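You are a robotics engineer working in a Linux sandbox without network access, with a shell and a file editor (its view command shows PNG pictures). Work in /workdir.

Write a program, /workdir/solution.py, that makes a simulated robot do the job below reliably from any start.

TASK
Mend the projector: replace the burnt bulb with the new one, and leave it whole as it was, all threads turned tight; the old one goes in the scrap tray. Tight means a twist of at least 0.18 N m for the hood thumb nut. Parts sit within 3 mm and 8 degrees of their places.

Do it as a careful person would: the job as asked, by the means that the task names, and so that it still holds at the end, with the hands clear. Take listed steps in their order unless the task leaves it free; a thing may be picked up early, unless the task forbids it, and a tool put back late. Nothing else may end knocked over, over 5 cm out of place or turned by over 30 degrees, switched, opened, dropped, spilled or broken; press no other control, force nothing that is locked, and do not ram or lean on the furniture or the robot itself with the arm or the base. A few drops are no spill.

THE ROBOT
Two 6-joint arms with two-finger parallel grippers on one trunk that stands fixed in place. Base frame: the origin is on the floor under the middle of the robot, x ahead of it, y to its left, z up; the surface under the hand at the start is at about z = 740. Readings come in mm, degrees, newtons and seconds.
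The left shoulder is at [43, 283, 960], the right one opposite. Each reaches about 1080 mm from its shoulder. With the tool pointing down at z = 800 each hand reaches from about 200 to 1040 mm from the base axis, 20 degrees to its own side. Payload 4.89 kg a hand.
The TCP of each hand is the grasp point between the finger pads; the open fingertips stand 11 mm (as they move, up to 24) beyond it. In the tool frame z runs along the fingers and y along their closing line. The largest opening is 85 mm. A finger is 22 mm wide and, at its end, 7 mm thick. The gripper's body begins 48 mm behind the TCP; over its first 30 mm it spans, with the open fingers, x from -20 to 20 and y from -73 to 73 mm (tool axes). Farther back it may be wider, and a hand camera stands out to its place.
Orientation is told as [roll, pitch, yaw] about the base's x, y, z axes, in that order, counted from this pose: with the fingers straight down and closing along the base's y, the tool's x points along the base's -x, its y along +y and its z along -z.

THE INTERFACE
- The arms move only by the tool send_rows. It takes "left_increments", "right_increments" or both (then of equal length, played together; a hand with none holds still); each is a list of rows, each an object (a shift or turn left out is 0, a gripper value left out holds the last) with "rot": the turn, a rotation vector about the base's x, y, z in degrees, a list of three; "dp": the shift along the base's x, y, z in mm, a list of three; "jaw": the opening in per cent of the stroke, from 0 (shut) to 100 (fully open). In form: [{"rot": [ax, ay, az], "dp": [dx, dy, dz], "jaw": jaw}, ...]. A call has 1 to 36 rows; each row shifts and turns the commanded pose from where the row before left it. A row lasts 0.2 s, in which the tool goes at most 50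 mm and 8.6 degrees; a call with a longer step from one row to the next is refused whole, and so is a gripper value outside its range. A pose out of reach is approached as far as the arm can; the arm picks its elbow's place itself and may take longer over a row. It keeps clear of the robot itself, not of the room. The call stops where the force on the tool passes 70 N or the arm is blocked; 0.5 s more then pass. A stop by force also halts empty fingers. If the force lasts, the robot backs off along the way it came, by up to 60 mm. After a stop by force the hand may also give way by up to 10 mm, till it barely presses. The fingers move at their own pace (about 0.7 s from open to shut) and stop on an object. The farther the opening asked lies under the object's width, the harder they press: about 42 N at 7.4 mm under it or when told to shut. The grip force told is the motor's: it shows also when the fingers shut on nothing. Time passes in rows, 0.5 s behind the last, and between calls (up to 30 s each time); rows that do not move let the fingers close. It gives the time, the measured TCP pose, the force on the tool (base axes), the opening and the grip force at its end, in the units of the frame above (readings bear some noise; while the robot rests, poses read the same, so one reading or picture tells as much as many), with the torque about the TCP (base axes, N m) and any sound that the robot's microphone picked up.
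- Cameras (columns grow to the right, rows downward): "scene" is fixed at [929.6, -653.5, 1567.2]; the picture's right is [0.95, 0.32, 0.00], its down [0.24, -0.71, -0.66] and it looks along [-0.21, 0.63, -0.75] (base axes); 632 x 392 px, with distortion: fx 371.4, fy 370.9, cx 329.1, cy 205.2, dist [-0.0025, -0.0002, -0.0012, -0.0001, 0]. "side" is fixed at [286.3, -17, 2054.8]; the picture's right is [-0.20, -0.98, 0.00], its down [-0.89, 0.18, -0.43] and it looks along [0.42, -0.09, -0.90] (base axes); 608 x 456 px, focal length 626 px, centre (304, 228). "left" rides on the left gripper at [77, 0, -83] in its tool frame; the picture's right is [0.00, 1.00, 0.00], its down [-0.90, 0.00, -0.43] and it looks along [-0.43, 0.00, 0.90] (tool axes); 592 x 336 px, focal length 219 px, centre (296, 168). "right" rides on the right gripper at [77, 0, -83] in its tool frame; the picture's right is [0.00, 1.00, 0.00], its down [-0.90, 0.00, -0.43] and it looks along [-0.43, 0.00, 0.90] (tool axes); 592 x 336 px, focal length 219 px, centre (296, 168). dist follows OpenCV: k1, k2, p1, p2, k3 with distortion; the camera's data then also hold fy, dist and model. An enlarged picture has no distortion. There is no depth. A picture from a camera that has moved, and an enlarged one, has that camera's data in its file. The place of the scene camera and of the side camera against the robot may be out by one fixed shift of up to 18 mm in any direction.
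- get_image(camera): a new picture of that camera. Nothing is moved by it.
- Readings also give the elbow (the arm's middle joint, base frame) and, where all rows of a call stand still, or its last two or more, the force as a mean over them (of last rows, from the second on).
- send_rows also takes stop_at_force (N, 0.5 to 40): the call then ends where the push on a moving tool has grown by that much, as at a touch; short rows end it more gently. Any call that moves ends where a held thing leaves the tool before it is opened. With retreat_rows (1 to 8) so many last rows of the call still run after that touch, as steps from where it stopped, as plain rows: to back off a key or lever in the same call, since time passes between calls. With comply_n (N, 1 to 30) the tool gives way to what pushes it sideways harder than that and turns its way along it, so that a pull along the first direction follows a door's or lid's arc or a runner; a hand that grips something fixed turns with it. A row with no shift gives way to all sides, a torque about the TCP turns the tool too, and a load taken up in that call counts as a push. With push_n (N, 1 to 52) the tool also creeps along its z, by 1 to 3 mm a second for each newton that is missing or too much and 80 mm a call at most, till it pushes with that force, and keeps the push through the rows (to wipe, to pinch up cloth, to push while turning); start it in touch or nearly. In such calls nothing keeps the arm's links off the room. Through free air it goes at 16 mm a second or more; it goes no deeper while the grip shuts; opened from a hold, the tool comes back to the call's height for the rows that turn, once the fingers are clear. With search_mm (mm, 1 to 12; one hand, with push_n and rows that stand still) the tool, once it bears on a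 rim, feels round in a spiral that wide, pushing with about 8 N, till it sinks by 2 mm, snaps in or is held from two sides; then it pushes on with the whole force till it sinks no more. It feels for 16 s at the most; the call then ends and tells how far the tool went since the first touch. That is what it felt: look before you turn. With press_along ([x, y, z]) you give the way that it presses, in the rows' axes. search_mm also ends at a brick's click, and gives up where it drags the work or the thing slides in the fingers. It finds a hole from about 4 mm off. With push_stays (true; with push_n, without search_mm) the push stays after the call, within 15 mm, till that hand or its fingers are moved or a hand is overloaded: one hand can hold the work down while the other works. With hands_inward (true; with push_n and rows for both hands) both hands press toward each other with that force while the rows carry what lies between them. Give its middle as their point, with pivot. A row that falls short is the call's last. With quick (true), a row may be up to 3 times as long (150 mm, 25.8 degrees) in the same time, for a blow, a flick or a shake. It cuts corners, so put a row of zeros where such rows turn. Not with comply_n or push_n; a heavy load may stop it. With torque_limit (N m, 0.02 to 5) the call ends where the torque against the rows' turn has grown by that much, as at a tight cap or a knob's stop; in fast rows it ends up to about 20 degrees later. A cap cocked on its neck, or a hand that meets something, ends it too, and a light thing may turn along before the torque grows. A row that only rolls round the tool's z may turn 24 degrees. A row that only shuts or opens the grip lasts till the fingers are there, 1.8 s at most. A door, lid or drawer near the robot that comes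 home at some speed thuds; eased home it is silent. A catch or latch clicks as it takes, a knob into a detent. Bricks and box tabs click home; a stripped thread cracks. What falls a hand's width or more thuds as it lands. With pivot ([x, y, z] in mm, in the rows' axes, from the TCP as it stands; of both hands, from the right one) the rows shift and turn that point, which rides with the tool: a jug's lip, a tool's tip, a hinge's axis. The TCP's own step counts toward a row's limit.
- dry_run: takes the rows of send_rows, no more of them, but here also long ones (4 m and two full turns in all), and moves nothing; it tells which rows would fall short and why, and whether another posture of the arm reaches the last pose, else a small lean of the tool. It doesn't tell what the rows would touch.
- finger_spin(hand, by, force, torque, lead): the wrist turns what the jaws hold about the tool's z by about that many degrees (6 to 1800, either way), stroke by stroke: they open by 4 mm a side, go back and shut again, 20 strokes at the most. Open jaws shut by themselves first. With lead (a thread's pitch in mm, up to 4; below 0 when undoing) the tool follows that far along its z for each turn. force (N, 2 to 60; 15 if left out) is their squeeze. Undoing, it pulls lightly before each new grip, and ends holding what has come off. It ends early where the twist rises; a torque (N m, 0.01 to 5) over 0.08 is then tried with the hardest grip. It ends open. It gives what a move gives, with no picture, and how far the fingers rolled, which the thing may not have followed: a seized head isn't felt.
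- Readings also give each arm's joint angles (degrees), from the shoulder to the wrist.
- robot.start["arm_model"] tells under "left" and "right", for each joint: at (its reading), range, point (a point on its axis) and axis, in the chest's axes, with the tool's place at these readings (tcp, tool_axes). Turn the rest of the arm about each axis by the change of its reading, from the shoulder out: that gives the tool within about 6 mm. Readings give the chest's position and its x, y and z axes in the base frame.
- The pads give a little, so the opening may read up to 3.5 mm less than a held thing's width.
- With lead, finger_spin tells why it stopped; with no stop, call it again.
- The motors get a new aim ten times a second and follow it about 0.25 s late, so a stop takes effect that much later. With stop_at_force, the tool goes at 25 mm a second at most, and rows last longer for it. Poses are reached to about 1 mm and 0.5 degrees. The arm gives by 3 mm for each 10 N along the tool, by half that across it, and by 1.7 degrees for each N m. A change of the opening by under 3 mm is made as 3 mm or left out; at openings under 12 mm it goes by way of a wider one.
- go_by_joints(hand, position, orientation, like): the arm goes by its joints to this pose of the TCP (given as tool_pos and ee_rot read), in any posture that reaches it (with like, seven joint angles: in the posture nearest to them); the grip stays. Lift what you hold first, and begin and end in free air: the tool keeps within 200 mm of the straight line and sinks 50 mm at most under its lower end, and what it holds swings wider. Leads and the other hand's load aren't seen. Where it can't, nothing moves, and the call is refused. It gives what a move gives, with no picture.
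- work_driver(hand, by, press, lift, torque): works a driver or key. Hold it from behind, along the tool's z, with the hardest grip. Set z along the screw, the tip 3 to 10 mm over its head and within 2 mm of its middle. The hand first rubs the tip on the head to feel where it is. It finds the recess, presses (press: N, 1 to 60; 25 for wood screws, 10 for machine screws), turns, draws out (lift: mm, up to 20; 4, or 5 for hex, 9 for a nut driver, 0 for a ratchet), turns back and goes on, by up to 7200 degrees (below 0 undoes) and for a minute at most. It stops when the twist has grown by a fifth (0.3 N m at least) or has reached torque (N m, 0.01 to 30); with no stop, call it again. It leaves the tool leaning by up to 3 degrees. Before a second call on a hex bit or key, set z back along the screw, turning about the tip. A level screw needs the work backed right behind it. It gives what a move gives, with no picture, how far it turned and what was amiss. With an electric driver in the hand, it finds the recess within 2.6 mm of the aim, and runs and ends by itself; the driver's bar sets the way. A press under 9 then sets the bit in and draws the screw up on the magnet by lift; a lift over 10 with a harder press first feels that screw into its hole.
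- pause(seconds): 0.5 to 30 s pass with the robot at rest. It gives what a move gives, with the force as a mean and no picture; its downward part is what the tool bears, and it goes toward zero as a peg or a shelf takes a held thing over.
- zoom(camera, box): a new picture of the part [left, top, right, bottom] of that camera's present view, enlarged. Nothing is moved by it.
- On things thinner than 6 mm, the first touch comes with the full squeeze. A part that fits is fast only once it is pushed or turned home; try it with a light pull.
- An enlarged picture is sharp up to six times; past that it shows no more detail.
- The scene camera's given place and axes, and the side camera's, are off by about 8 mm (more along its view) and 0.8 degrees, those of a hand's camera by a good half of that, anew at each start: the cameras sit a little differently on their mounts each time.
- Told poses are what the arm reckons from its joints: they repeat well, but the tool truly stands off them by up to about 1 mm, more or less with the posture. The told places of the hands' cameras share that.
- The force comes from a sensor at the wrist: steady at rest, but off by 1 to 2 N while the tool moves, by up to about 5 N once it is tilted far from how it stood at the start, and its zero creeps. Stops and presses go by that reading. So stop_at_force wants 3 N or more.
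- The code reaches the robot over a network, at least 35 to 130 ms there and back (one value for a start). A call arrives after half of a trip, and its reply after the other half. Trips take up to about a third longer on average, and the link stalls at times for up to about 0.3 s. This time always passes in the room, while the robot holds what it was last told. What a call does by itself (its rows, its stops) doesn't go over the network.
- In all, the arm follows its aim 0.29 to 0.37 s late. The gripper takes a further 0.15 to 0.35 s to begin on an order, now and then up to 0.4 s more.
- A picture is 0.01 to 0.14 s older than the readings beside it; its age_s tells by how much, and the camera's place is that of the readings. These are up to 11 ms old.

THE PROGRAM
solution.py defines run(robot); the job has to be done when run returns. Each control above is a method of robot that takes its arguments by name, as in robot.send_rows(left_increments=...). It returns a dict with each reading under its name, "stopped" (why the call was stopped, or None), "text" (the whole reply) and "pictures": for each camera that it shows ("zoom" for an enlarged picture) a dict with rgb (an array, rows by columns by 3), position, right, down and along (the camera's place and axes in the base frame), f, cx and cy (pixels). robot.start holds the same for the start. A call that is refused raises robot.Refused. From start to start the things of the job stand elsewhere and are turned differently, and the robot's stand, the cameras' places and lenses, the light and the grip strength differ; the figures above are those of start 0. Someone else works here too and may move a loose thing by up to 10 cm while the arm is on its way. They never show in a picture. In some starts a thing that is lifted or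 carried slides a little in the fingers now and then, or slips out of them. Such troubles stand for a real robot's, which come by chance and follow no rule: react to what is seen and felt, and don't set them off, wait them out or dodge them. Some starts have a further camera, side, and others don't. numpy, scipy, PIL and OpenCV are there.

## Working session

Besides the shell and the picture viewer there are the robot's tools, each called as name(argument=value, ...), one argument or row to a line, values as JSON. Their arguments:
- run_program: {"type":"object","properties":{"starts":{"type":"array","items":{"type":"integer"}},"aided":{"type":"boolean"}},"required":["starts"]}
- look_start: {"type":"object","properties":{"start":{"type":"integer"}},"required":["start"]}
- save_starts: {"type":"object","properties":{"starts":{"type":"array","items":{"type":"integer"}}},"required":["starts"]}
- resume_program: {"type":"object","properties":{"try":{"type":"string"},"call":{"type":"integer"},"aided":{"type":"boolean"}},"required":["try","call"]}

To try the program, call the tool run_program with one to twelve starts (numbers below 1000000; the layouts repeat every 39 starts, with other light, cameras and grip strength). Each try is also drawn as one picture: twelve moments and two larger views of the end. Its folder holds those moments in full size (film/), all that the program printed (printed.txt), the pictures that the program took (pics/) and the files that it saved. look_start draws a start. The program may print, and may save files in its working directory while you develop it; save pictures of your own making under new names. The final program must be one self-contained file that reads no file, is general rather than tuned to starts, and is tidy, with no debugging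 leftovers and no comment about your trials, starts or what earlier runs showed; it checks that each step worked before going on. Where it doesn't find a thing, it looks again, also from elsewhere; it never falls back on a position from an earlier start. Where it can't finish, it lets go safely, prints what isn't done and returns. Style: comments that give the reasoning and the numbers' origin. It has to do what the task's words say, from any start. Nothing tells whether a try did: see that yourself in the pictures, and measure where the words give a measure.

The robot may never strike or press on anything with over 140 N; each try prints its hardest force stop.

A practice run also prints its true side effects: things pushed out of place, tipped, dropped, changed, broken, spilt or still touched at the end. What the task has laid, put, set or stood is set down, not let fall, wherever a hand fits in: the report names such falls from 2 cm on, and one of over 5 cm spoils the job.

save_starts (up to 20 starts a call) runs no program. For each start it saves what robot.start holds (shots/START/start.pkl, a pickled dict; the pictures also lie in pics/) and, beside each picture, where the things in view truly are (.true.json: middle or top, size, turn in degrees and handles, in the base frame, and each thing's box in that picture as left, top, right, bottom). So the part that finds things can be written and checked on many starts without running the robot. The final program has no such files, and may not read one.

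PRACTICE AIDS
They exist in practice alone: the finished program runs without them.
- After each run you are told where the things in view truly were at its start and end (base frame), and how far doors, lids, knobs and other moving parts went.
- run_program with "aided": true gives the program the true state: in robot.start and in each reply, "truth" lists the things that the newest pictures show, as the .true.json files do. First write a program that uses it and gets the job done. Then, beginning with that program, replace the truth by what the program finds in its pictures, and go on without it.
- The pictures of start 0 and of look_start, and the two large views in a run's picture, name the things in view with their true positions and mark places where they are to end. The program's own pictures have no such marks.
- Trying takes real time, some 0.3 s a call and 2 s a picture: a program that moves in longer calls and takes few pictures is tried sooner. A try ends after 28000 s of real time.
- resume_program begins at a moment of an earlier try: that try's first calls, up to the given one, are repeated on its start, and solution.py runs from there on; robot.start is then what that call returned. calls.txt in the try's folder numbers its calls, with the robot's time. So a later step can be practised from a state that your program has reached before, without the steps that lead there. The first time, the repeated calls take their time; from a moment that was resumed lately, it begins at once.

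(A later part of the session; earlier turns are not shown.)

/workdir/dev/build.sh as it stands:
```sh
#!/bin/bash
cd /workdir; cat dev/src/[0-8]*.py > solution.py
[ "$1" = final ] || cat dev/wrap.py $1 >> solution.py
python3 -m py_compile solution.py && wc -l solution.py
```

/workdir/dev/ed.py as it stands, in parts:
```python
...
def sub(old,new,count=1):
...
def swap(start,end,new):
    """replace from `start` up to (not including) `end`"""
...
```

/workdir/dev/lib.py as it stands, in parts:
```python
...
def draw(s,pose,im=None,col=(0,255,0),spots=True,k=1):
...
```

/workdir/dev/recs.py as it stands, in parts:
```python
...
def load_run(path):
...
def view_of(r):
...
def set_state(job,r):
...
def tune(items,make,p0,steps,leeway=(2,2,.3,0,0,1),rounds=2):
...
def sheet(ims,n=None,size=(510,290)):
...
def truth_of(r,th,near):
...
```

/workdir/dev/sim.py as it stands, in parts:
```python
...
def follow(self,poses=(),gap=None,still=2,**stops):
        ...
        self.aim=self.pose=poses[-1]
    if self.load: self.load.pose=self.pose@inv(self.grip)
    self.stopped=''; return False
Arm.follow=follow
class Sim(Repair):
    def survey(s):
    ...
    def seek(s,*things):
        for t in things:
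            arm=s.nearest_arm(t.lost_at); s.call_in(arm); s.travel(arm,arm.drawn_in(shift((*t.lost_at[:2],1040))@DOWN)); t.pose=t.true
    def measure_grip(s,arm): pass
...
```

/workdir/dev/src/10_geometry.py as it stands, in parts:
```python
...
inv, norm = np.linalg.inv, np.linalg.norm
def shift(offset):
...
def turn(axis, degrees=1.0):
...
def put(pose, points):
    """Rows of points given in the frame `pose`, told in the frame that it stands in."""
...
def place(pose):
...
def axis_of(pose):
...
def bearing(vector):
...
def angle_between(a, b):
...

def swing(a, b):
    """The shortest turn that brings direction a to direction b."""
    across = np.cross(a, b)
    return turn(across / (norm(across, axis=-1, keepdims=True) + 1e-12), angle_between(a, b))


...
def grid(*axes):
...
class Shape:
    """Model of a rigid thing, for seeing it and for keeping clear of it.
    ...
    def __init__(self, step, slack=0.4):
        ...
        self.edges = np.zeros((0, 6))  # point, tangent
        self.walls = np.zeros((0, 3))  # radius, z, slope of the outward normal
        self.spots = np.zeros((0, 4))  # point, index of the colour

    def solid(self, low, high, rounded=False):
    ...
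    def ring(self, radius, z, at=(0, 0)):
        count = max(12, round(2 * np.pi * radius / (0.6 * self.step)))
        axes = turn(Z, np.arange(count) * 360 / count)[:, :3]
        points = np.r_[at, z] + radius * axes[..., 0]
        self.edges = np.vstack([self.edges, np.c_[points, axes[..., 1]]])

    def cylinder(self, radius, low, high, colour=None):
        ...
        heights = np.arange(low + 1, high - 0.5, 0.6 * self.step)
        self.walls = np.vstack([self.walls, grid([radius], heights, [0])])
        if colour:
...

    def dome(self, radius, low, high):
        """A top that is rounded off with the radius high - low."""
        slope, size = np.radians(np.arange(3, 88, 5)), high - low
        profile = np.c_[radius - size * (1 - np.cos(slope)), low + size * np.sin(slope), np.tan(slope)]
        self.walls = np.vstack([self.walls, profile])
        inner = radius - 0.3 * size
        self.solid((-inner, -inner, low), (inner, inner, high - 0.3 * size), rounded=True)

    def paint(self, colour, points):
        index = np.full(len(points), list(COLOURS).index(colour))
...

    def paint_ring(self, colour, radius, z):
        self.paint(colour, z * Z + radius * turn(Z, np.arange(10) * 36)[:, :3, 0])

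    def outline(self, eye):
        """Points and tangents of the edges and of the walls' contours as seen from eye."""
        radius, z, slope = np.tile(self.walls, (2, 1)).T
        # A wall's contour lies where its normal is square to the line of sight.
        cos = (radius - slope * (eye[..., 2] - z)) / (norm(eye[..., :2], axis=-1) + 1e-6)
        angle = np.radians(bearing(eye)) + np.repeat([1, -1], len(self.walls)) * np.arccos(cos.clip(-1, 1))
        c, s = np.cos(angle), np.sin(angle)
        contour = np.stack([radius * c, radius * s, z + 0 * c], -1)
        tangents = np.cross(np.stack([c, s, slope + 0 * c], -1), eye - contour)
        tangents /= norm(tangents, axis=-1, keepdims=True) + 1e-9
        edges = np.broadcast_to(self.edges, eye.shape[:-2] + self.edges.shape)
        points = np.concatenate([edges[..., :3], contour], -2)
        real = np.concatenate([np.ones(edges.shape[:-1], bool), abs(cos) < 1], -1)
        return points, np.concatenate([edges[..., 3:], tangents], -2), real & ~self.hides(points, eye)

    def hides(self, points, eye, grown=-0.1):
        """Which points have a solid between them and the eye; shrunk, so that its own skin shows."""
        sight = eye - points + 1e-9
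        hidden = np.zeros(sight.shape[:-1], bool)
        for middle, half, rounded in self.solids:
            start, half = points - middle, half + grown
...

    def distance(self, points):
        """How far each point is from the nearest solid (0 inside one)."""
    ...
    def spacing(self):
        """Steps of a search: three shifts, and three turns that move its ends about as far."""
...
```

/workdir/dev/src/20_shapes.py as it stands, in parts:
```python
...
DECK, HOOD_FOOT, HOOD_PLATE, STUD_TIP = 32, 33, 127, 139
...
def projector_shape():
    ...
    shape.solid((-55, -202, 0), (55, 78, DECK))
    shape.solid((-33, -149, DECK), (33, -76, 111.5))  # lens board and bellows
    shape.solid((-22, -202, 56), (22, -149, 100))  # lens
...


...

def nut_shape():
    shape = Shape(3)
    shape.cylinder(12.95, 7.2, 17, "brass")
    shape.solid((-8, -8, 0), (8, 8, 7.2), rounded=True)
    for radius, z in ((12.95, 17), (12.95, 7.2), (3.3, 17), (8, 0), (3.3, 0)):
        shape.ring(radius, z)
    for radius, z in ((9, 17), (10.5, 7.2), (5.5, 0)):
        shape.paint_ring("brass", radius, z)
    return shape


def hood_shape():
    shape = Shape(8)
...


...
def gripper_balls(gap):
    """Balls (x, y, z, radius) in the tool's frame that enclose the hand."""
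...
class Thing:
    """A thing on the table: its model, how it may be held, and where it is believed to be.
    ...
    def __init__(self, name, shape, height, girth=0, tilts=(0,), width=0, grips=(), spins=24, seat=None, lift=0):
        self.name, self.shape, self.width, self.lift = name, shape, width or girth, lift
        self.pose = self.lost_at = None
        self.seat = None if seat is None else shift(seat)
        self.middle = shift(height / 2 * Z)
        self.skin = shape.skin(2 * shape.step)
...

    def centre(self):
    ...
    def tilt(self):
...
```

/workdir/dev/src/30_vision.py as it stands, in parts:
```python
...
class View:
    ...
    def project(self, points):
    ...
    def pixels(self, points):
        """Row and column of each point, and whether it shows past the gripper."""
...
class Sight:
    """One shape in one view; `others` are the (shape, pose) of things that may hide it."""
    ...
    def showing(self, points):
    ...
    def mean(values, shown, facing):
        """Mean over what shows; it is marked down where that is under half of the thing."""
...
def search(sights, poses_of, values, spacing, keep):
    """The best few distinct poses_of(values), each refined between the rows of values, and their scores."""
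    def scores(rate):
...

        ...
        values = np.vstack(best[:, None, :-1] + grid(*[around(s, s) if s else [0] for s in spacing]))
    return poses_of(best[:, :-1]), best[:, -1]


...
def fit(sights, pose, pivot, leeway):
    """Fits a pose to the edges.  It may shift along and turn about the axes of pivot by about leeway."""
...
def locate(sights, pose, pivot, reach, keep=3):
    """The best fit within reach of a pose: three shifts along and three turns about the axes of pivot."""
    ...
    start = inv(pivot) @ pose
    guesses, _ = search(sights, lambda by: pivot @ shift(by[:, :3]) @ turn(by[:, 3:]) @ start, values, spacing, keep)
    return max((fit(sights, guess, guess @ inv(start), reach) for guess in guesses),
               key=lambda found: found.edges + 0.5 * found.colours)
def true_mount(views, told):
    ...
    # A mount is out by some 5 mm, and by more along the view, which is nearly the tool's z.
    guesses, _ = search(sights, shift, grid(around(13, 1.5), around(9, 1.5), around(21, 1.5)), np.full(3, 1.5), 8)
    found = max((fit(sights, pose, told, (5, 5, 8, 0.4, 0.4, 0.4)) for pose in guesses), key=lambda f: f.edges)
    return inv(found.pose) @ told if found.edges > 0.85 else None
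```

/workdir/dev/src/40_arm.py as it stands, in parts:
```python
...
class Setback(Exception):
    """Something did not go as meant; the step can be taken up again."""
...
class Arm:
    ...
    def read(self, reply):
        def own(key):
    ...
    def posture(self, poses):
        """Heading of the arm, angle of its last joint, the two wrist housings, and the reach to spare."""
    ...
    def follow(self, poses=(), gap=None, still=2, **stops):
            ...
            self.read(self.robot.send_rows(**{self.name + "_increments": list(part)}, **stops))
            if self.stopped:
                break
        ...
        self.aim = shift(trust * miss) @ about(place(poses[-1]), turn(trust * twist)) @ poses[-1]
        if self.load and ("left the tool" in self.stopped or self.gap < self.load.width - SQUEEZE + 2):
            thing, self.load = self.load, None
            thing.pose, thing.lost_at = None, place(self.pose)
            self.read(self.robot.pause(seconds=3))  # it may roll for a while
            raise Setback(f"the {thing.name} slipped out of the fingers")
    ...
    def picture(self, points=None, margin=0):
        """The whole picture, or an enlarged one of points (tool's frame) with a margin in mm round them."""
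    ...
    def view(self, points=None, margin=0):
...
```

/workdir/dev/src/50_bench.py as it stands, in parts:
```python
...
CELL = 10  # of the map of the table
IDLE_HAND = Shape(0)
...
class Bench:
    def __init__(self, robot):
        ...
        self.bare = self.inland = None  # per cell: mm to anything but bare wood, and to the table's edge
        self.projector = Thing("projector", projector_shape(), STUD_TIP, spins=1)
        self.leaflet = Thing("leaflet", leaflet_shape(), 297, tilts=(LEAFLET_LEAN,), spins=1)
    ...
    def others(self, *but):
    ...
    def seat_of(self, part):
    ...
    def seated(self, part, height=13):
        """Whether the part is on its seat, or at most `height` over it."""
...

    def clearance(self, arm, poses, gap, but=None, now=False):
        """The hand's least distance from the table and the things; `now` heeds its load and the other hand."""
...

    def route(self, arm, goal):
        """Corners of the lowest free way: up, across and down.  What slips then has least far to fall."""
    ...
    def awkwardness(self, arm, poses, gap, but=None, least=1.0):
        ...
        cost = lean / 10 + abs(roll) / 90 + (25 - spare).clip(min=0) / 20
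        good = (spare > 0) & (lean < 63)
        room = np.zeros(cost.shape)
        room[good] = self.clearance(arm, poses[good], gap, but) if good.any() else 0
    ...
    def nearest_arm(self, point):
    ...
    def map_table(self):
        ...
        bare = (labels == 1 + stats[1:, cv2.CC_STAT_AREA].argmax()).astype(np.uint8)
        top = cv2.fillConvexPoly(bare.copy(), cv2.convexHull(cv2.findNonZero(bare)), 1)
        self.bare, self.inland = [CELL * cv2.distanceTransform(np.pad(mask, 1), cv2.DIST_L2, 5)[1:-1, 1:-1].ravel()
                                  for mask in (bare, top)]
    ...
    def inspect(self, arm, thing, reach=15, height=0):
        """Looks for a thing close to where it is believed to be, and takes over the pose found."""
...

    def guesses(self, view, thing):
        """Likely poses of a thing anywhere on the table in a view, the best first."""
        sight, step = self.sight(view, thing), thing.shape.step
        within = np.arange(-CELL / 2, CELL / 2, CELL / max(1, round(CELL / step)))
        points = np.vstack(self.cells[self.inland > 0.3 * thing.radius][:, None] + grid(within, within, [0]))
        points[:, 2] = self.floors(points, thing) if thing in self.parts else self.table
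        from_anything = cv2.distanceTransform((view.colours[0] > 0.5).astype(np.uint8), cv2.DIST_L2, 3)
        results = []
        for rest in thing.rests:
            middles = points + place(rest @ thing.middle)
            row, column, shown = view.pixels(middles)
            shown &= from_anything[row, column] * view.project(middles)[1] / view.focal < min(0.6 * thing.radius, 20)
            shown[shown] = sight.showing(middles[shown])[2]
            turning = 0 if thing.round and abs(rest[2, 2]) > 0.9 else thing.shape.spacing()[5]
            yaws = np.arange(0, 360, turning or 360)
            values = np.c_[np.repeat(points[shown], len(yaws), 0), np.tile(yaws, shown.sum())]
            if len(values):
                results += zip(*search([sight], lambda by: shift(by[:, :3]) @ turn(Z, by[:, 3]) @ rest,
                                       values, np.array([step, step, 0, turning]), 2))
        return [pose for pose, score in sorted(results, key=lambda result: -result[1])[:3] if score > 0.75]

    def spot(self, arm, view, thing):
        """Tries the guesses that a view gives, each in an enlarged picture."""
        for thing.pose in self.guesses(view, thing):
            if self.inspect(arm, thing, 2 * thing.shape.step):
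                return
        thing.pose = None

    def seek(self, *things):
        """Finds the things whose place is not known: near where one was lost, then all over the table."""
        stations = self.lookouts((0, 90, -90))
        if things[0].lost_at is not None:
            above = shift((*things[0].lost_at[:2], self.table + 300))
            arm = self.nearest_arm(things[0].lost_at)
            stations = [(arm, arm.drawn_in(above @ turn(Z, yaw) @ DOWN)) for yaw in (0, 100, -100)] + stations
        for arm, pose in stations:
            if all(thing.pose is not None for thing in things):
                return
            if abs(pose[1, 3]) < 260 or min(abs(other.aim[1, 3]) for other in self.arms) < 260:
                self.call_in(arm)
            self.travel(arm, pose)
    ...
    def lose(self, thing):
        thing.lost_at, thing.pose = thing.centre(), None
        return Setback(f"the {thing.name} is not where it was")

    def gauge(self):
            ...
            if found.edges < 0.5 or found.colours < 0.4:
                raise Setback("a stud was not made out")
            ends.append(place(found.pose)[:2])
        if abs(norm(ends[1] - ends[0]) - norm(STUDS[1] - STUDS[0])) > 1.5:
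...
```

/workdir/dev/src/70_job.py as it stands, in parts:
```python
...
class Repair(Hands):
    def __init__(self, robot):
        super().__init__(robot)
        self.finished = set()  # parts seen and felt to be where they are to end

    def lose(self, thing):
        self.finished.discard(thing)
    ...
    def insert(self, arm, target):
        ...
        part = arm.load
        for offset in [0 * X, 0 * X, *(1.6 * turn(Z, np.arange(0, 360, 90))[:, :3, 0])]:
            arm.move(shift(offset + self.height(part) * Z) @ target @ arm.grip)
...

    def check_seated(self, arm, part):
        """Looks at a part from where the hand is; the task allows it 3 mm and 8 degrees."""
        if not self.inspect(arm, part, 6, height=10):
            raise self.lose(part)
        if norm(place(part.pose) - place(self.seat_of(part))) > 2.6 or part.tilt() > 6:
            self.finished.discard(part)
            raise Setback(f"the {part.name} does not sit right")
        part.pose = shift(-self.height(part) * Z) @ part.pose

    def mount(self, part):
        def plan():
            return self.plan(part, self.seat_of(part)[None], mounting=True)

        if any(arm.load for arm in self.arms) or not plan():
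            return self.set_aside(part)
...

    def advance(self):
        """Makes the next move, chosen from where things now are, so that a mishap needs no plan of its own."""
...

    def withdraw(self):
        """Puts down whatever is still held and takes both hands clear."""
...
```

```bash
cd /workdir; cat > tmp/e1.py <<'E'
exec(open('/workdir/dev/ed.py').read())
sub('''        self.walls = np.zeros((0, 3))  # radius, z, slope of the outward normal
''','''        self.walls = np.zeros((0, 2))  # radius, z
        self.domes = []
''')
sub("grid([radius], heights, [0])","grid([radius], heights)")
swap("    def dome(self","    def paint(self",'''    def dome(self, radius, low, high):
        """A top that is rounded off with the radius high - low."""
        size = high - low
        self.domes.append((radius, low, size))
        inner = radius - 0.3 * size
        self.solid((-inner, -inner, low), (inner, inner, high - 0.3 * size), rounded=True)

''')
swap("    def outline(self, eye):","    def hides(self",'''    def outline(self, eye):
        """Points and tangents of the edges and contours, and which of them show from eye."""
        edges = np.broadcast_to(self.edges, eye.shape[:-2] + self.edges.shape)
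        pieces = [(edges[..., :3], edges[..., 3:], np.ones(edges.shape[:-1], bool))]
        # A contour lies where the surface's normal is square to the line of sight.
        radius, z = np.tile(self.walls, (2, 1)).T
        cos = radius / (norm(eye[..., :2], axis=-1) + 1e-6)
        angle = np.radians(bearing(eye)) + np.repeat([1, -1], len(self.walls)) * np.arccos(cos.clip(max=1))
        points = np.stack([radius * np.cos(angle), radius * np.sin(angle), z + 0 * cos], -1)
        pieces.append((points, 0 * points + Z, cos < 1))
        for radius, low, size in self.domes:
            sight = eye - low * Z
            sin = (radius / norm(sight, axis=-1, keepdims=True)).clip(max=1)
            normals = put(swing(Z, sight[..., 0, :]), np.sqrt(1 - sin ** 2) * circle(48) + sin * Z)
            points = low * Z + size * normals + (radius - size) * unit(normals * (X + Y))
            pieces.append((points, unit(np.cross(normals, sight)), normals[..., 2] > 0))
        points, tangents, real = [np.concatenate(column, eye.ndim - 2) for column in zip(*pieces)]
        return points, tangents, real & ~self.hides(points, eye)

''')
sub('''def swing(a, b):
    """The shortest turn that brings direction a to direction b."""
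    across = np.cross(a, b)
    return turn(across / (norm(across, axis=-1, keepdims=True) + 1e-12), angle_between(a, b))
''','''def unit(vector):
    return vector / (norm(vector, axis=-1, keepdims=True) + 1e-12)


def swing(a, b):
    """The shortest turn that brings direction a to direction b."""
    return turn(unit(np.cross(a, b)), angle_between(a, b))


def circle(count):
    """So many level directions, evenly spread."""
    angles = np.arange(count) * 2 * np.pi / count
    return np.outer(np.cos(angles), X) + np.outer(np.sin(angles), Y)
''')
sub('''        count = max(12, round(2 * np.pi * radius / (0.6 * self.step)))
        axes = turn(Z, np.arange(count) * 360 / count)[:, :3]
        points = np.r_[at, z] + radius * axes[..., 0]
        self.edges = np.vstack([self.edges, np.c_[points, axes[..., 1]]])
''','''        outward = circle(max(12, round(2 * np.pi * radius / (0.6 * self.step))))
        self.edges = np.vstack([self.edges, np.c_[np.r_[at, z] + radius * outward, np.cross(Z, outward)]])
''')
sub("z * Z + radius * turn(Z, np.arange(10) * 36)[:, :3, 0]","z * Z + radius * circle(10)")
sub("*(1.6 * turn(Z, np.arange(0, 360, 90))[:, :3, 0])","*(1.6 * circle(4))")
sub('''    shape.solid((-33, -149, DECK), (33, -76, 111.5))''','''    shape.solid((-17.5, -17.5, DECK), (17.5, 17.5, 41.2), rounded=True)  # socket
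    shape.solid((-33, -149, DECK), (33, -76, 111.5))''')
sub('''        top = cv2.fillConvexPoly(bare.copy(), cv2.convexHull(cv2.findNonZero(bare)), 1)
''','''        top = np.ones_like(bare)
        for side in range(4):  # each edge of the table lies where most lines across it first meet wood
            wood = np.rot90(bare, side)
            np.rot90(top, side)[:int(np.median(wood.argmax(0)[wood.any(0)]))] = 0
''')
E
python3 tmp/e1.py; python3 dev/show2.py 013_7:488 013_7:491 013_7:494 013_7:497 013_10:205 013_10:215
```

```text
(no output)
```

View /workdir/tmp/show.png

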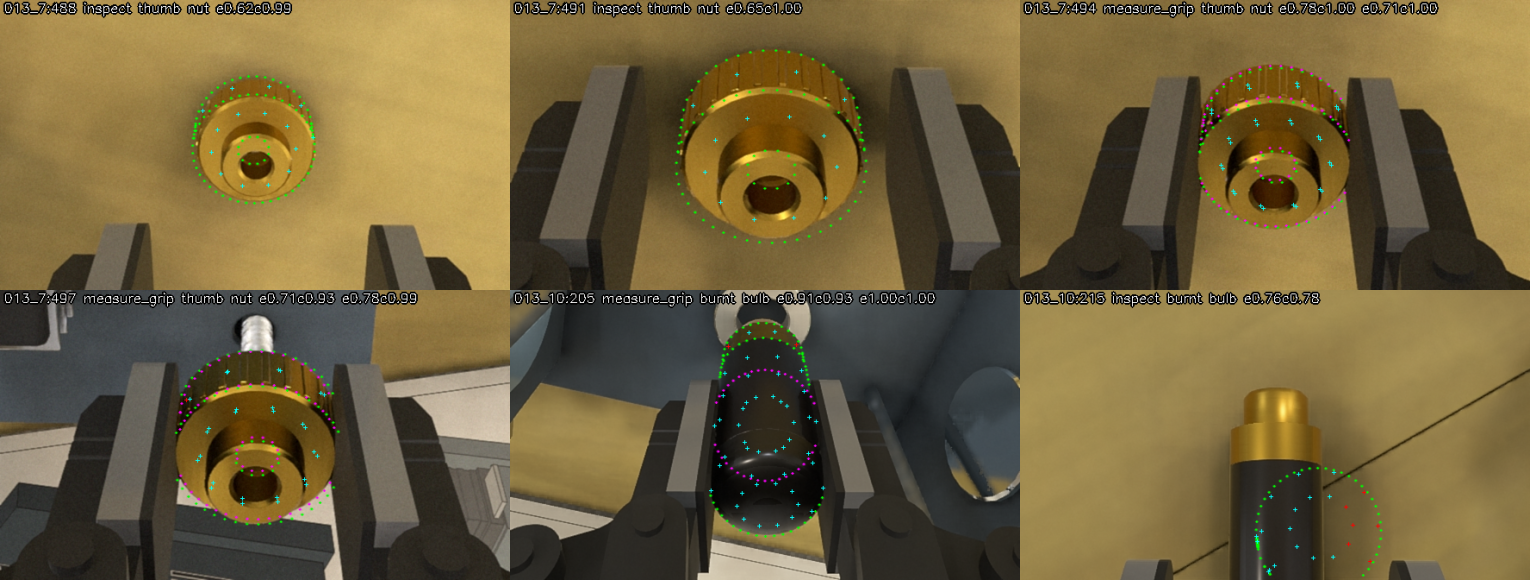

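```bash
cd /workdir; cat > tmp/t1.py <<'E'
exec(open('/workdir/dev/recs.py').read())
D,job=load_run('/workdir/runs/013_start7')
def make(rc=6.7,rt=6.5,zt=0.3,rh=3.2,zh=0.3,zk=7.2,rk=12.6):
    shape = Shape(3)
    shape.cylinder(12.95, zk, 17, "brass")
    shape.cylinder(rc, zt+.5, zk)
    for radius, z in ((12.95, 17), (12.95, zk), (3.3, 17), (rt, zt), (rh, zh)):
        shape.ring(radius, z)
    for radius, z in ((9, 17), (10.5, 7.2), (5, 0)):
        shape.paint_ring("brass", radius, z)
    return shape
items=[];n=job.nuts[1]
for r in D['rec']:
    if r['no'] in(488,491):
        set_state(job,r); v=view_of(r); t=truth_of(r,n,place(r['loc'][0]['pose'])); print(t)
        pose=shift((*t['centre'][:2],740))@n.rests[1]; s=Sight(v,make())
        f=locate([s],pose,shift(place(pose)),(5,5,0,0,0,0)); print(place(f.pose),f[1:]); items.append((s,f.pose))
p=tune(items,make,dict(rc=6.7,rt=6.5,zt=0.3,rh=3.2,zh=0.3,zk=7.2),dict(rc=.2,rt=.2,zt=.3,rh=.2,zh=.4,zk=.4),(2,2,.1,0,0,0))
sheet([draw(Sight(s.view,make(**p)),fit([Sight(s.view,make(**p))],q,shift(place(q)),(2,2,.1,0,0,0)).pose) for s,q in items])
E
python3 tmp/t1.py
```

```text
{'name': 'hood thumb nut', 'centre': [701.0, 391.0, 749.0], 'size': [26.0, 26.0, 18.0], 'yaw': -81.0, 'tilt': 180, 'foot_top_z': [740.0, 758.0]}
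[700.41 391.08 758.  ] (np.float64(0.847457627118644), np.float64(1.0))
{'name': 'hood thumb nut', 'centre': [701.0, 391.0, 749.0], 'size': [26.0, 26.0, 18.0], 'yaw': -81.0, 'tilt': 180, 'foot_top_z': [740.0, 758.0]}
[700.5  391.28 758.  ] (np.float64(0.773109243697479), np.float64(0.9968784166418988))
start 0.8060461472724683
rc 6.5 [0.8  0.8  0.82 0.81 0.79 0.79 0.81]
rt 7.1 [0.78 0.79 0.81 0.82 0.84 0.89 0.87]
zt -0.6 [0.92 0.91 0.92 0.87 0.89 0.86 0.85]
rh 2.6 [0.92 0.92 0.92 0.92 0.92 0.92 0.92]
zh 0.7 [0.9  0.91 0.88 0.92 0.92 0.92 0.92]
zk 7.6 [0.85 0.86 0.92 0.92 0.93 0.92 0.88]
rc 6.7 [0.92 0.92 0.93 0.93 0.94 0.94 0.94]
rt 7.0 [0.93 0.95 0.95 0.94 0.94 0.91 0.9 ]
zt -0.75 [0.89 0.95 0.96 0.95 0.95 0.95 0.95]
rh 2.3 [0.96 0.96 0.96 0.96 0.96 0.96 0.96]
zh 0.1 [0.96 0.96 0.96 0.96 0.96 0.96 0.96]
zk 7.6 [0.92 0.95 0.94 0.96 0.94 0.89 0.88]
```

View /workdir/tmp/show.png

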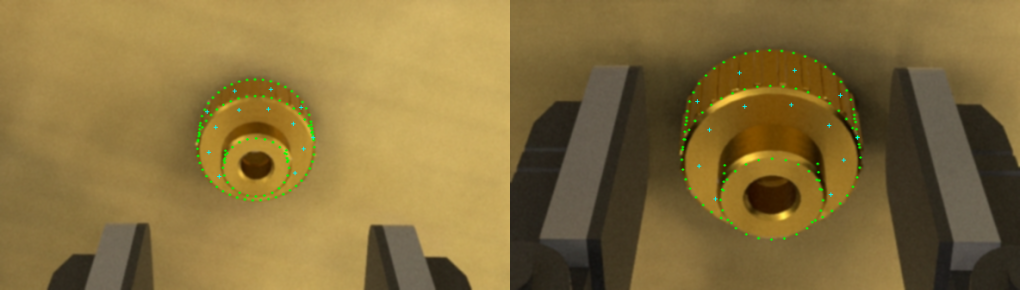

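```bash
cd /workdir; cat >> tmp/t1.py <<'E'
E
cat > tmp/t2.py <<'E'
exec(open('/workdir/tmp/t1.py').read().split('p=tune')[0])
def make(rc=7,rt=7,rh=3.2,zk=7.4):
    shape = Shape(3)
    shape.cylinder(12.95, zk, 17, "brass")
    shape.cylinder(rc, 0, zk)
    for radius, z in ((12.95, 17), (12.95, zk), (3.3, 17), (rt, 0), (rh, 0)):
        shape.ring(radius, z)
    for radius, z in ((9, 17), (10.5, zk), (5, 0)):
        shape.paint_ring("brass", radius, z)
    return shape
p=tune(items,make,dict(rc=7,rt=7,rh=3.2,zk=7.4),dict(rc=.2,rt=.2,rh=.2,zk=.3),(2,2,.5,0,0,0))
E
python3 tmp/t2.py | tail -9; dev/lg 013_start6 505 530 a; dev/lg 013_start7 880 940 a
```

```text
start 0.9202161474888748
rc 7.6 [0.9  0.92 0.92 0.92 0.94 0.94 0.95]
rt 7.6 [0.85 0.86 0.91 0.95 0.94 0.95 0.97]
rh 3.4 [0.93 0.96 0.94 0.97 0.98 0.95 0.95]
zk 7.4 [0.96 0.96 0.97 0.98 0.98 0.93 0.92]
rc 7.3 [0.98 0.98 0.98 0.98 0.98 0.98 0.95]
rt 7.7 [0.95 0.95 0.98 0.98 0.98 0.98 0.95]
rh 3.4 [0.95 0.97 0.97 0.98 0.98 0.96 0.95]
zk 7.4 [0.96 0.96 0.98 0.98 0.98 0.98 0.95]
 505 . 254 r 18 [745.2 -118.2 828.7] [0. 60.2 -62.2] F [0.9 -2. 0.1] Tz 0.04 g 34.7 
 507 . 255 r 3 [744.9 -117.4 790.8] [0. 60.2 -62.2] F [0.7 -1.2 0.2] Tz 0.08 g 34.7 
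 508 . 256 r 3 [744.9 -117.4 790.9] [0. 60.2 -62.2] F [0.6 -1.4 0.2] Tz 0.05 g 34.7 
 508 locate 257 [15. 15. 0. 0. 0. 20.] -> [-1.1 1.7 0. 0. 0. -0.2] e0.86 c0.86
 508 < inspect new bulb True [695.1 -21.1 751.9] tilt90 b-62 err [-1. 1.8 -0.1] truetilt 90
 510 . 258 r 1 [745.9 -115.9 790.9] [0. 60.2 -62.2] F [0.8 -1.3 0.1] Tz 0.09 g 34.7 
 512 . 259 r 14 {'stop_at_force': 5} [730.1 -86.8 772.4] [0.1 59.8 -62.1] F [0.5 -1.9 1.1] Tz 0.0 g 34.7 row 10 (right hand): FORCE
 514 . 260 r 3 [730. -87. 772.8] [0.2 60. -62.1] F [0.3 -1.7 0.4] Tz 0.0 g 34.7 
 516 . 261 r 5 [745.5 -116. 790.8] [0.1 60. -62.1] F [0.4 -1.1 -0.3] Tz 0.04 g 34.7 
## 516 Setback: the new bulb is not between the fingers.
 516 > mount new bulb
 516 < plan new bulb None [695.1 -21.1 751.9] tilt90 b-62 err [-1. 1.8 -0.1] truetilt 90
 516 > set_aside new bulb
 516 <plan new bulb right grip30 -> [660. -50. 739.4] tilt0 b22
 516 > take right new bulb [-10.2 0. 57.6] tilt150 b0
 517 . 262 r 3 [745.5 -115.9 790.8] [0.2 60. -62.1] F [0.3 -1. -0.5] Tz 0.04 g 34.7 
 517 locate 263 [15. 15. 0. 0. 0. 20.] -> [0. -0.1 0. 0. 0. 0.2] e0.82 c0.86
 517 < inspect new bulb True [694.9 -21.2 751.9] tilt90 b-62 err [-1.1 1.8 -0.1] truetilt 90
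 519 . 264 r 1 [745.5 -115.9 790.8] [0.2 60. -62.1] F [0.4 -1. -0.3] Tz 0.04 g 34.7 
 522 . 265 r 14 {'stop_at_force': 5} [729.6 -86.2 772.3] [0.2 59.8 -61.5] F [0.2 -1.1 1.] Tz 0.04 g 34.7 row 10 (right hand): FORCE
 523 . 266 r 3 [729.9 -86.8 773.2] [0.2 60. -61.6] F [0.9 -1.6 -0.1] Tz 0.08 g 34.7 
 525 . 267 r 5 [745.3 -117. 790.6] [0.2 60.4 -62.1] F [0.4 -1.6 0.1] Tz 0.01 g 34.7 
## 525 Setback: the new bulb is not between the fingers.
 525 > mount new bulb
 525 < plan new bulb None [694.9 -21.2 751.9] tilt90 b-62 err [-1.1 1.8 -0.1] truetilt 90
 525 > set_aside new bulb
 525 <plan new bulb right grip30 -> [660. -50. 739.4] tilt0 b22
 525 > take right new bulb [-10.2 0. 57.6] tilt150 b0
 526 . 268 r 3 [745.2 -117. 790.6] [0.2 60.4 -62.1] F [0.3 -1.5 0.] Tz 0.0 g 34.7 
 526 locate 269 [15. 15. 0. 0. 0. 20.] -> [0.2 0.1 0. 0. 0. -0.1] e0.85 c0.85
 526 < inspect new bulb True [695.2 -21.3 751.9] tilt90 b-62 err [-0.9 1.7 -0.1] truetilt 90
 528 . 270 r 1 [745.8 -116.5 790.7] [-0.5 60.1 -62.7] F [1.1 -1.7 0.1] Tz 0.07 g 34.7 
 880 . 486 l 6 [699.8 391.2 818.1] [0.2 0.1 14.8] F [-0.5 -0.2 1.1] Tz -0.01 g 85.2 
 882 . 487 l 3 [699.8 391.2 818.2] [0.2 0.1 14.8] F [-0.4 -0.3 1.] Tz -0.02 g 36.0 
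 882 locate 488 [15. 15. 0. 0. 0. 0.] -> [2.3 0.7 0. 0. 0. 0.] e0.62 c0.99
 882 < inspect thumb nut True [697.4 389.7 740.2] tilt0 b0 err [-3.6 -1.3 0.2] truetilt 180
 883 . 489 l 1 [696.9 389.7 819.1] [0.2 0.1 14.8] F [-0.1 0.6 1.5] Tz -0.01 g 36.0 
 886 . 490 l 13 {'stop_at_force': 5} [697.6 389.9 767.] [0.2 0.1 14.8] F [-0.2 0.1 0.9] Tz -0.01 g 36.0 
 886 locate 491 [4. 4. 0. 0. 0. 0.] -> [0.7 0.3 0. 0. 0. 0.] e0.65 c1.00
 886 < inspect thumb nut True [696.9 390.2 740.2] tilt0 b0 err [-4.1 -0.8 0.2] truetilt 180
 888 . 492 l 3 [697.6 389.9 767.1] [-0.2 -0.2 14.8] F [-0.5 0.4 0.8] Tz -0.03 g 25.6 
 890 . 493 l 7 {'stop_at_force': 15} [697.4 389.7 787.3] [-0.2 -0.2 14.8] F [-0.7 0. 0.3] Tz -0.03 g 25.6 
 890 locate 494 [6. 1.4 9. 0. 0. 0.] -> [-4. 0.1 5.6 0. 0. 0.] e0.78 c1.00
 890 locate 494 [9. 1.4 12. 1. 20. 1.] -> [-4. -0.1 6.1 -1.5 -1.7 0.] e0.71 c1.00
 890 < measure_grip thumb nut None [700.5 391.1 754.8] tilt0 b-0 err [0.5 0.1 -5.2] truetilt 180
 893 . 495 l 7 [696.7 389.3 923.8] [-0.2 -0.2 14.8] F [-0.3 0.8 0.7] Tz -0.03 g 25.6 
 895 . 496 l 7 [750.4 255.3 923.2] [0.1 0. 0.4] F [-0.4 1.1 0.4] Tz -0.04 g 25.6 
 895 locate 497 [6. 1.4 9. 0. 0. 0.] -> [3.1 -0.3 -3.9 0. 0. 0.] e0.71 c0.93
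 895 locate 497 [9. 1.4 12. 1. 20. 1.] -> [-0.3 -0.3 1.4 0.2 -1.9 0.] e0.78 c0.99
 895 < measure_grip thumb nut None [750.6 255.7 894.5] tilt0 b-14 err [-3.4 0.6 -1.5] truetilt 180
 896 . 498 l 3 [753.1 255.7 919.7] [-0.2 -0.3 0.4] F [-0.6 0.1 1.2] Tz -0.02 g 25.6 
 899 . 499 l 10 [754.2 255.2 919.4] [-0.1 -0.3 162.5] F [0.4 0.6 0.4] Tz -0.02 g 25.6 
 899 > insert left [753.8 255.9 867.2] tilt0 b148
 900 . 500 l 3 [754.1 255.2 919.5] [-0.1 -0.3 162.5] F [0.3 0.8 0.6] Tz -0.01 g 25.6 
 902 . 501 l 4 {'stop_at_force': 4.5} [754.1 256.4 913.8] [-0.1 -0.3 162.5] F [0.1 -0.4 0.6] Tz -0.01 g 25.6 
 905 . 502 l 22 {'stop_at_force': 3.5} [753.9 256.4 906.1] [-0.1 -0.3 162.5] F [-0.2 0.3 2.2] Tz -0.01 g 25.6 row 10 (left hand): FORCE
 906 . 503 l 3 [753.9 256.1 911.9] [-0.1 -0.3 162.5] F [-0.8 0.6 0.1] Tz -0.03 g 25.6 
 906 locate 504 [6. 1.4 9. 0. 0. 0.] -> [-6.1 -0.2 7.8 0. 0. 0.] e0.72 c0.98
 906 locate 504 [9. 1.4 12. 1. 20. 1.] -> [-2.2 -0.2 3.4 0.6 4.4 0.] e0.82 c0.95
 906 < measure_grip thumb nut None [747.7 258. 875.5] tilt0 b148 err [-3.2 1. -9.5] truetilt 180
 908 . 505 l 3 [760.4 253.5 912.1] [-0.5 -0.1 162.5] F [-1.1 0.1 1.] Tz -0.03 g 25.6 
 910 . 506 l 14 {'stop_at_force': 3.5} [760.4 253.7 906.3] [-0.5 -0.2 162.5] F [-0.4 0.3 1.7] Tz 0.0 g 25.6 row 9 (left hand): FORCE
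 910 > screw_on left thumb nut [0. 0. 27.1] tilt180 b-165
 915 . 507 l 21 {'torque_limit': 0.2, 'push_n': 4} [745.8 256.8 906.] [-0.3 -0.1 -9.] F [-1.4 0.4 3.6] Tz -0.01 g 25.6 
 920 . 508 l 21 {'torque_limit': 0.2, 'push_n': 4} [759.9 257.9 906.1] [-0.4 0. -163.8] F [-0.4 1.8 4.1] Tz -0.03 g 25.6 
 921 . 509 l 2 [754.1 256. 899.5] [0. 0.3 -164.] F [-0.2 0.9 1.3] Tz -0.01 g 35.6 thud
 925 . 510 l 17 [754.1 255.9 899.9] [0.2 0.1 162.3] F [-0.3 0.9 1.] Tz -0.03 g 35.6 
 927 . 511 l 3 [754.1 255.9 900.] [0.2 0.1 162.3] F [-0.3 0.8 1.1] Tz -0.02 g 16.8 
 929 . 512 l 3 [754.1 255.9 900.] [0.2 0.1 162.3] F [-0.4 0.7 0.9] Tz -0.02 g 35.6 
 931 . 513 l 7 [753.5 255.8 951.2] [0.2 0.1 162.3] F [-0.7 0. 0.7] Tz -0.03 g 35.6 
## 931 Setback: the fingers did not close on the thumb nut.
 931 > mount thumb nut
 931 <plan thumb nut left grip0 -> [753.8 255.9 867.2] tilt0 b-29
 931 > gauge
 931 > vantage left [730.3 201.6 887.2] 70 []
 932 . 514 l 1 [753.5 255.7 951.1] [0.2 0.1 162.3] F [-0.6 0. 0.7] Tz -0.03 g 85.2 
 934 . 515 l 3 [753.6 255.6 957.3] [0.2 0.1 162.3] F [-0.3 1.1 0.3] Tz -0.03 g 85.2 
 939 . 516 l 22 [729.6 201.9 956.7] [0. -0.1 0.] F [-0.5 0.7 0.5] Tz -0.03 g 85.2 
 939 locate 517 [15. 15. 0. 0. 0. 3.8] -> [-0.1 -0.1 0. 0. 0. -0.8] e0.84 c1.00
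 939 < inspect projector True [730.2 201.5 740.2] tilt0 b-0 err [-0.1 -0.5 0.2] truetilt 0
 939 locate 518 [5. 5. 0. 0. 0. 0.] -> [1.8 -1.2 0. 0. 0. 0.] e0.62 c0.82
 939 locate 519 [5. 5. 0. 0. 0. 0.] -> [7.3 5.5 0. 0. 0. 0.] e0.23 c0.00
## 939 Setback: a stud was not made out.
 939 > mount thumb nut
 939 <plan thumb nut left grip0 -> [754.5 255.4 867.2] tilt0 b-30
 939 > gauge
 939 > vantage left [730.2 201.5 887.2] 70 []
 939 locate 520 [15. 15. 0. 0. 0. 3.8] -> [0. 0. 0. 0. 0. 0.] e0.85 c1.00
 939 < inspect projector True [730.2 201.5 740.2] tilt0 b-0 err [-0.2 -0.5 0.2] truetilt 0
 939 locate 521 [5. 5. 0. 0. 0. 0.] -> [2. -1.3 0. 0. 0. 0.] e0.57 c0.87
 939 locate 522 [5. 5. 0. 0. 0. 0.] -> [8.4 6.3 0. 0. 0. 0.] e0.30 c0.00
## 939 Setback: a stud was not made out.
 939 > mount thumb nut
 939 <plan thumb nut left grip0 -> [754.5 255.4 867.2] tilt0 b-30
 939 > gauge
 939 > vantage left [730.2 201.5 887.2] 70 []
 939 locate 523 [15. 15. 0. 0. 0. 3.8] -> [0. 0. 0. 0. 0. 0.] e0.85 c1.00
 939 < inspect projector True [730.2 201.5 740.2] tilt0 b-0 err [-0.2 -0.5 0.2] truetilt 0
 939 locate 524 [5. 5. 0. 0. 0. 0.] -> [0.7 -0.6 0. 0. 0. 0.] e0.96 c0.68
 939 locate 525 [5. 5. 0. 0. 0. 0.] -> [8.4 5.8 0. 0. 0. 0.] e0.29 c0.00
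## 939 Setback: a stud was not made out.
 939 > mount thumb nut
 939 <plan thumb nut left grip0 -> [754.6 255.4 867.2] tilt0 b-30
 939 > gauge
 939 > vantage left [730.2 201.5 887.2] 70 []
 939 locate 526 [15. 15. 0. 0. 0. 3.8] -> [0. 0. 0. 0. 0. 0.] e0.87 c1.00
 939 < inspect projector True [730.2 201.5 740.2] tilt0 b-0 err [-0.1 -0.5 0.2] truetilt 0
 939 locate 527 [5. 5. 0. 0. 0. 0.] -> [1.9 -1.1 0. 0. 0. 0.] e0.62 c0.81
 939 locate 528 [5. 5. 0. 0. 0. 0.] -> [8.3 6.2 0. 0. 0. 0.] e0.30 c0.00
## 939 Setback: a stud was not made out.
 939 > mount thumb nut
 939 <plan thumb nut left grip0 -> [754.6 255.4 867.2] tilt0 b-30
 939 > gauge
 939 > vantage left [730.2 201.5 887.2] 70 []
 939 locate 529 [15. 15. 0. 0. 0. 3.8] -> [0. 0. 0. 0. 0. 0.] e0.84 c1.00
 939 < inspect projector True [730.2 201.5 740.2] tilt0 b-0 err [-0.1 -0.5 0.2] truetilt 0
 939 locate 530 [5. 5. 0. 0. 0. 0.] -> [0.7 -0.5 0. 0. 0. 0.] e0.98 c0.71
 939 locate 531 [5. 5. 0. 0. 0. 0.] -> [8.4 5.9 0. 0. 0. 0.] e0.29 c0.00
## 939 Setback: a stud was not made out.
 939 > withdraw
```

```bash
cd /workdir; cat > tmp/e2.py <<'E'
exec(open('/workdir/dev/ed.py').read())
swap("def nut_shape():","def hood_shape():",'''def nut_shape():
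    shape = Shape(3)
    shape.cylinder(12.95, 7.3, 17, "brass")
    shape.cylinder(7.3, 0, 7.3)
    for radius, z in ((12.95, 17), (12.95, 7.3), (3.3, 17), (7.5, 0), (3.3, 0)):
        shape.ring(radius, z)
    for radius, z in ((9, 17), (10.5, 7.3), (5.2, 0)):
        shape.paint_ring("brass", radius, z)
    return shape


''')
sub('''        self.pose = self.lost_at = None
''','''        self.pose = self.lost_at = None
        self.mistakes = []  # poses at which it was believed to be and was not
''')
swap("    def guesses(self, view, thing):","    def seek(self",'''    def guesses(self, view, thing):
        """Likely (score, pose) of a thing in a view: lying anywhere in any way that it can, or on its seat."""
        sight, step = self.sight(view, thing), thing.shape.step
        within = np.arange(-CELL / 2, CELL / 2, CELL / max(1, round(CELL / step)))
        points = np.vstack(self.cells[self.inland > 0.3 * thing.radius][:, None] + grid(within, within, [0]))
        if thing.radius < 60:  # only small things come to rest on others
            points[:, 2] = self.floors(points, thing)
        from_anything = cv2.distanceTransform((view.colours[0] > 0.5).astype(np.uint8), cv2.DIST_L2, 3)
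        results = []
        for rest in thing.rests:
            middles = points + place(rest @ thing.middle)
            row, column, shown = view.pixels(middles)
            shown &= from_anything[row, column] * view.project(middles)[1] / view.focal < min(0.6 * thing.radius, 20)
            shown[shown] = sight.showing(middles[shown])[2]
            turning = 0 if thing.round and abs(rest[2, 2]) > 0.9 else thing.shape.spacing()[5]
            yaws = np.arange(0, 360, turning or 360)
            values = np.c_[np.repeat(points[shown], len(yaws), 0), np.tile(yaws, shown.sum())]
            if len(values):
                results += search([sight], lambda by: shift(by[:, :3]) @ turn(Z, by[:, 3]) @ rest,
                                  values, np.array([step, step, 0, turning]), 2)
        results = [(score, pose) for score, pose in results if self.room(place(pose @ thing.middle)[None], thing) > 0]
        if thing.seat is not None and thing.lost_at is not None:
            results += search([sight], lambda by: shift(by) @ self.seat_of(thing),
                              grid([0], [0], range(0, 13, 3)), np.ones(3), 1)
        return results

    @staticmethod
    def likeliest(thing, guesses, count, apart):
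        """The best few poses among guesses; against one speak distance from the loss, and having misled before."""
        def merit(guess):
            score, pose = guess
            misled = sum(abs(put(pose, thing.skin) - put(mistake, thing.skin)).mean(0).max() < 12
                         and angle_between(axis_of(pose), axis_of(mistake)) < 30 for mistake in thing.mistakes)
            return score - 0.25 * misled - (0 if thing.lost_at is None else norm(place(pose) - thing.lost_at) / 2500)

        poses = []
        for guess in sorted(guesses, key=merit, reverse=True):
            if merit(guess) > 0.75 and all(norm(place((guess[1] - pose) @ thing.middle)) >= apart for pose in poses):
                poses.append(guess[1])
        return poses[:count]

    def spot(self, arm, view, thing):
        """Looks for a thing all over a view, and makes sure of it in an enlarged picture."""
        guesses = self.guesses(view, thing)
        if len(thing.rests) > 1:  # which way up it lies shows only when enlarged
            guesses = [guess for pose in self.likeliest(thing, guesses, 3, thing.radius)
                       for guess in self.guesses(arm.view(put(pose, thing.skin), 0.6 * thing.radius), thing)]
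        for thing.pose in self.likeliest(thing, guesses, 2, 0):
            if self.inspect(arm, thing, 2 * thing.shape.step):
                return
        thing.pose = None

''')
sub('''    return poses_of(best[:, :-1]), best[:, -1]
''','''    return list(zip(best[:, -1], poses_of(best[:, :-1])))
''')
sub('''"""The best few distinct poses_of(values), each refined between the rows of values, and their scores."""''',
    '''"""(score, pose) of the best few distinct poses_of(values), each refined between the rows of values."""''')
sub('''    guesses, _ = search(sights, lambda by: pivot @ shift(by[:, :3]) @ turn(by[:, 3:]) @ start, values, spacing, keep)
    return max((fit(sights, guess, guess @ inv(start), reach) for guess in guesses),''',
'''    guesses = search(sights, lambda by: pivot @ shift(by[:, :3]) @ turn(by[:, 3:]) @ start, values, spacing, keep)
    return max((fit(sights, guess, guess @ inv(start), reach) for _, guess in guesses),''')
sub("    guesses, _ = search(sights, shift, grid(","    guesses = search(sights, shift, grid(")
sub("(5, 5, 8, 0.4, 0.4, 0.4)) for pose in guesses)","(5, 5, 8, 0.4, 0.4, 0.4)) for _, pose in guesses)")
swap("    def clearance(self","    def route(self",'''    def room(self, points, *but):
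        """Each point's distance from the table and from the things on it."""
        distances = [shape.distance(put(inv(pose), points)) for shape, pose in self.others(*but)]
        return np.min([points[..., 2] - self.table, *distances], 0)

    def clearance(self, arm, poses, gap, but=None, now=False):
        """The least room round the hand and its wrist housings; `now` heeds its load and the other hand."""
        balls = gripper_balls(gap)
        if now and arm.load:
            balls = np.vstack([balls, np.pad(put(inv(arm.grip), arm.load.skin), ((0, 0), (0, 1)))])
        points = np.concatenate([put(poses, balls[:, :3]), arm.posture(poses)[2]], -2)
        room = self.room(points, but, arm.load)
        for other in self.arms:
            if now and other is not arm:
                room = np.minimum(room, IDLE_HAND.distance(put(inv(other.aim), points)))
        return (room - np.r_[balls[:, 3], 62, 62]).min(-1)

''')
sub('''        good = (spare > 0) & (lean < 63)
''','''        for failed in self.failures:  # so that another way is tried next
            cost += 2 * ((norm(place(poses) - place(failed), axis=-1) < 110)
                         & (abs(poses - failed)[..., :3, :3].max((-1, -2)) < 0.22))
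        good = (spare > 0) & (lean < 63)
''')
sub('''        self.projector = Thing("projector"''','''        self.failures = []  # where the hands were at the setbacks since the last move that worked
        self.projector = Thing("projector"''')
sub('''        thing.lost_at, thing.pose = thing.centre(), None
''','''        if not thing.mistakes:
            thing.lost_at = thing.centre()
        thing.mistakes.append(thing.pose)
        thing.pose = None
''')
sub('''            thing.pose, thing.lost_at = None, place(self.pose)
''','''            thing.pose, thing.lost_at, thing.mistakes = None, place(self.pose), [self.pose]
''')
sub('''                raise Setback("a stud was not made out")
''','''                raise self.lose(nut) if self.seated(nut) else Setback("a stud was not made out")
''')
swap("    def check_seated(self","    def mount(self",'''    def check_seated(self, arm, part):
        """Looks at a part from where the hand is; the task allows it 3 mm and 8 degrees.

        The view is slanting, so a part that sits too high seems off to one side; only then is its height sought.
        """
        for height in (0, 14):
            part.pose = self.seat_of(part)
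            seen = self.inspect(arm, part, 6, height)
            if seen and norm(place(part.pose) - place(self.seat_of(part))) < 2.6 and part.tilt() < 6:
                return
        self.finished.discard(part)
        raise Setback(f"the {part.name} does not sit right") if seen else self.lose(part)

''')
E
python3 tmp/e2.py; dev/build.sh final
```

```text
1597 solution.py
```

```bash
cd /workdir; cat > tmp/e3.py <<'E'
exec(open('/workdir/dev/ed.py').read())
sub('''        self.pose = self.lost_at = None
''','''        self.pose = None
        self.last_seen = None  # where a search for it begins
''')
sub('''        if not thing.mistakes:
            thing.lost_at = thing.centre()
''','''        if thing.last_seen is None:
            thing.last_seen = thing.centre()
''')
sub('''            thing.pose, thing.lost_at, thing.mistakes = None, place(self.pose), [self.pose]
''','''            thing.pose = None
''')
sub('''        if self.load and ("left the tool"''','''        if self.load:
            self.load.pose = self.pose @ inv(self.grip)
            self.load.last_seen, self.load.mistakes = self.load.centre(), []
        if self.load and ("left the tool"''')
sub('''        if self.load:
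            self.load.pose = self.pose @ inv(self.grip)
        if self.stopped''','''        if self.stopped''')
import re
f='/workdir/dev/src/50_bench.py'; s=open(f).read().replace('lost_at','last_seen'); open(f,'w').write(s)
sub('''            return score - 0.25 * misled - (0 if thing.last_seen is None else norm(place(pose) - thing.last_seen) / 2500)
''','''            far = 0 if thing.last_seen is None else norm((place(pose) - thing.last_seen)[:2])
            return score - 0.25 * misled - far / 2500
''')
sub('''        self.finished = set()  # parts seen and felt to be where they are to end
''','''        self.finished = set()  # parts seen and felt to be where they are to end
        self.surveyed = self.done = False
''')
swap("    def advance(self):","    def withdraw(self):",'''    def last_look(self):
        """Sees that the hood, the nuts and the burnt bulb are still where they were put."""
        self.gauge()
        self.check_seated(self.arms[0], self.hood)
        arm = self.nearest_arm(self.tray.centre())
        self.look_at_tray(arm)
        if not self.inspect(arm, self.old_bulb, 30) or not self.in_tray():
            raise self.lose(self.old_bulb)
        self.done = True

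    def advance(self):
        """Makes the next move, chosen from where things now are, so that a mishap needs no plan of its own."""
        if not self.surveyed:
            self.survey()
            self.surveyed = True
        for thing in (self.tray, *self.parts):
            self.seek(thing)
        part = next((part for part in self.parts if part not in self.finished), None)
        if part is None:
            return self.last_look()
        for outer in self.parts[:self.parts.index(part):-1]:  # what goes on after it has to be out of the way
            aloft = put(outer.pose, outer.skin)[:, 2].min() > self.table + 8
            if any(arm.load is outer for arm in self.arms) or aloft and not (part in self.nuts and self.seated(outer)):
                self.finished.discard(outer)
                return self.set_aside(outer)
        return self.scrap(part) if part is self.old_bulb else self.mount(part)

    def work(self):
        for _ in range(50):  # about 15 moves when all goes well
            try:
                self.advance()
                self.failures = []
            except (Setback, self.arms[0].robot.Refused) as trouble:
                print(f"Setback: {trouble}.")
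                self.failures += [arm.aim for arm in self.arms]
            if self.done or len(self.failures) >= 9 * len(self.arms):
                return

''')
f='/workdir/dev/sim.py'; s=open(f).read().replace('lost_at','last_seen').replace("        for t in things:\n","        for t in [t for t in things if t.pose is None]:\n"); open(f,'w').write(s)
E
python3 tmp/e3.py; dev/build.sh final; export OMP_NUM_THREADS=1; time python3 dev/sim.py 100 200
```

```text
1610 solution.py
136 ok 13 880 52 tray [ 842. -370.] bulb [743. -55.] 63 | REACH -4 ['take', 'take', 'rise', 'move'] | short stroke 0.46 | short stroke 0.47
146 FAIL 6 880 252 tray [928. -98.] bulb [862.  -6.] 167 | no hand can get at the new bulb.
155 FAIL 23 730 102 tray [ 748. -335.] bulb [ 599. -109.] 76 | loop new bulb
156 ok 12 880 52 tray [ 796. -293.] bulb [741. -11.] 137 | REACH -4 ['take', 'take', 'rise', 'move'] | short stroke 0.46 | short stroke 0.47
182 ok 13 880 52 tray [ 760. -362.] bulb [741. -18.] -57 | REACH -4 ['take', 'take', 'rise', 'move'] | short stroke 0.46 | short stroke 0.47
ok 98 of 100 takes [ 0  0 64 25  9  0  0  0  0  0  0  0  0  1] cpu 3.0
real	2m32.082s
user	4m56.333s
sys	0m0.728s
```

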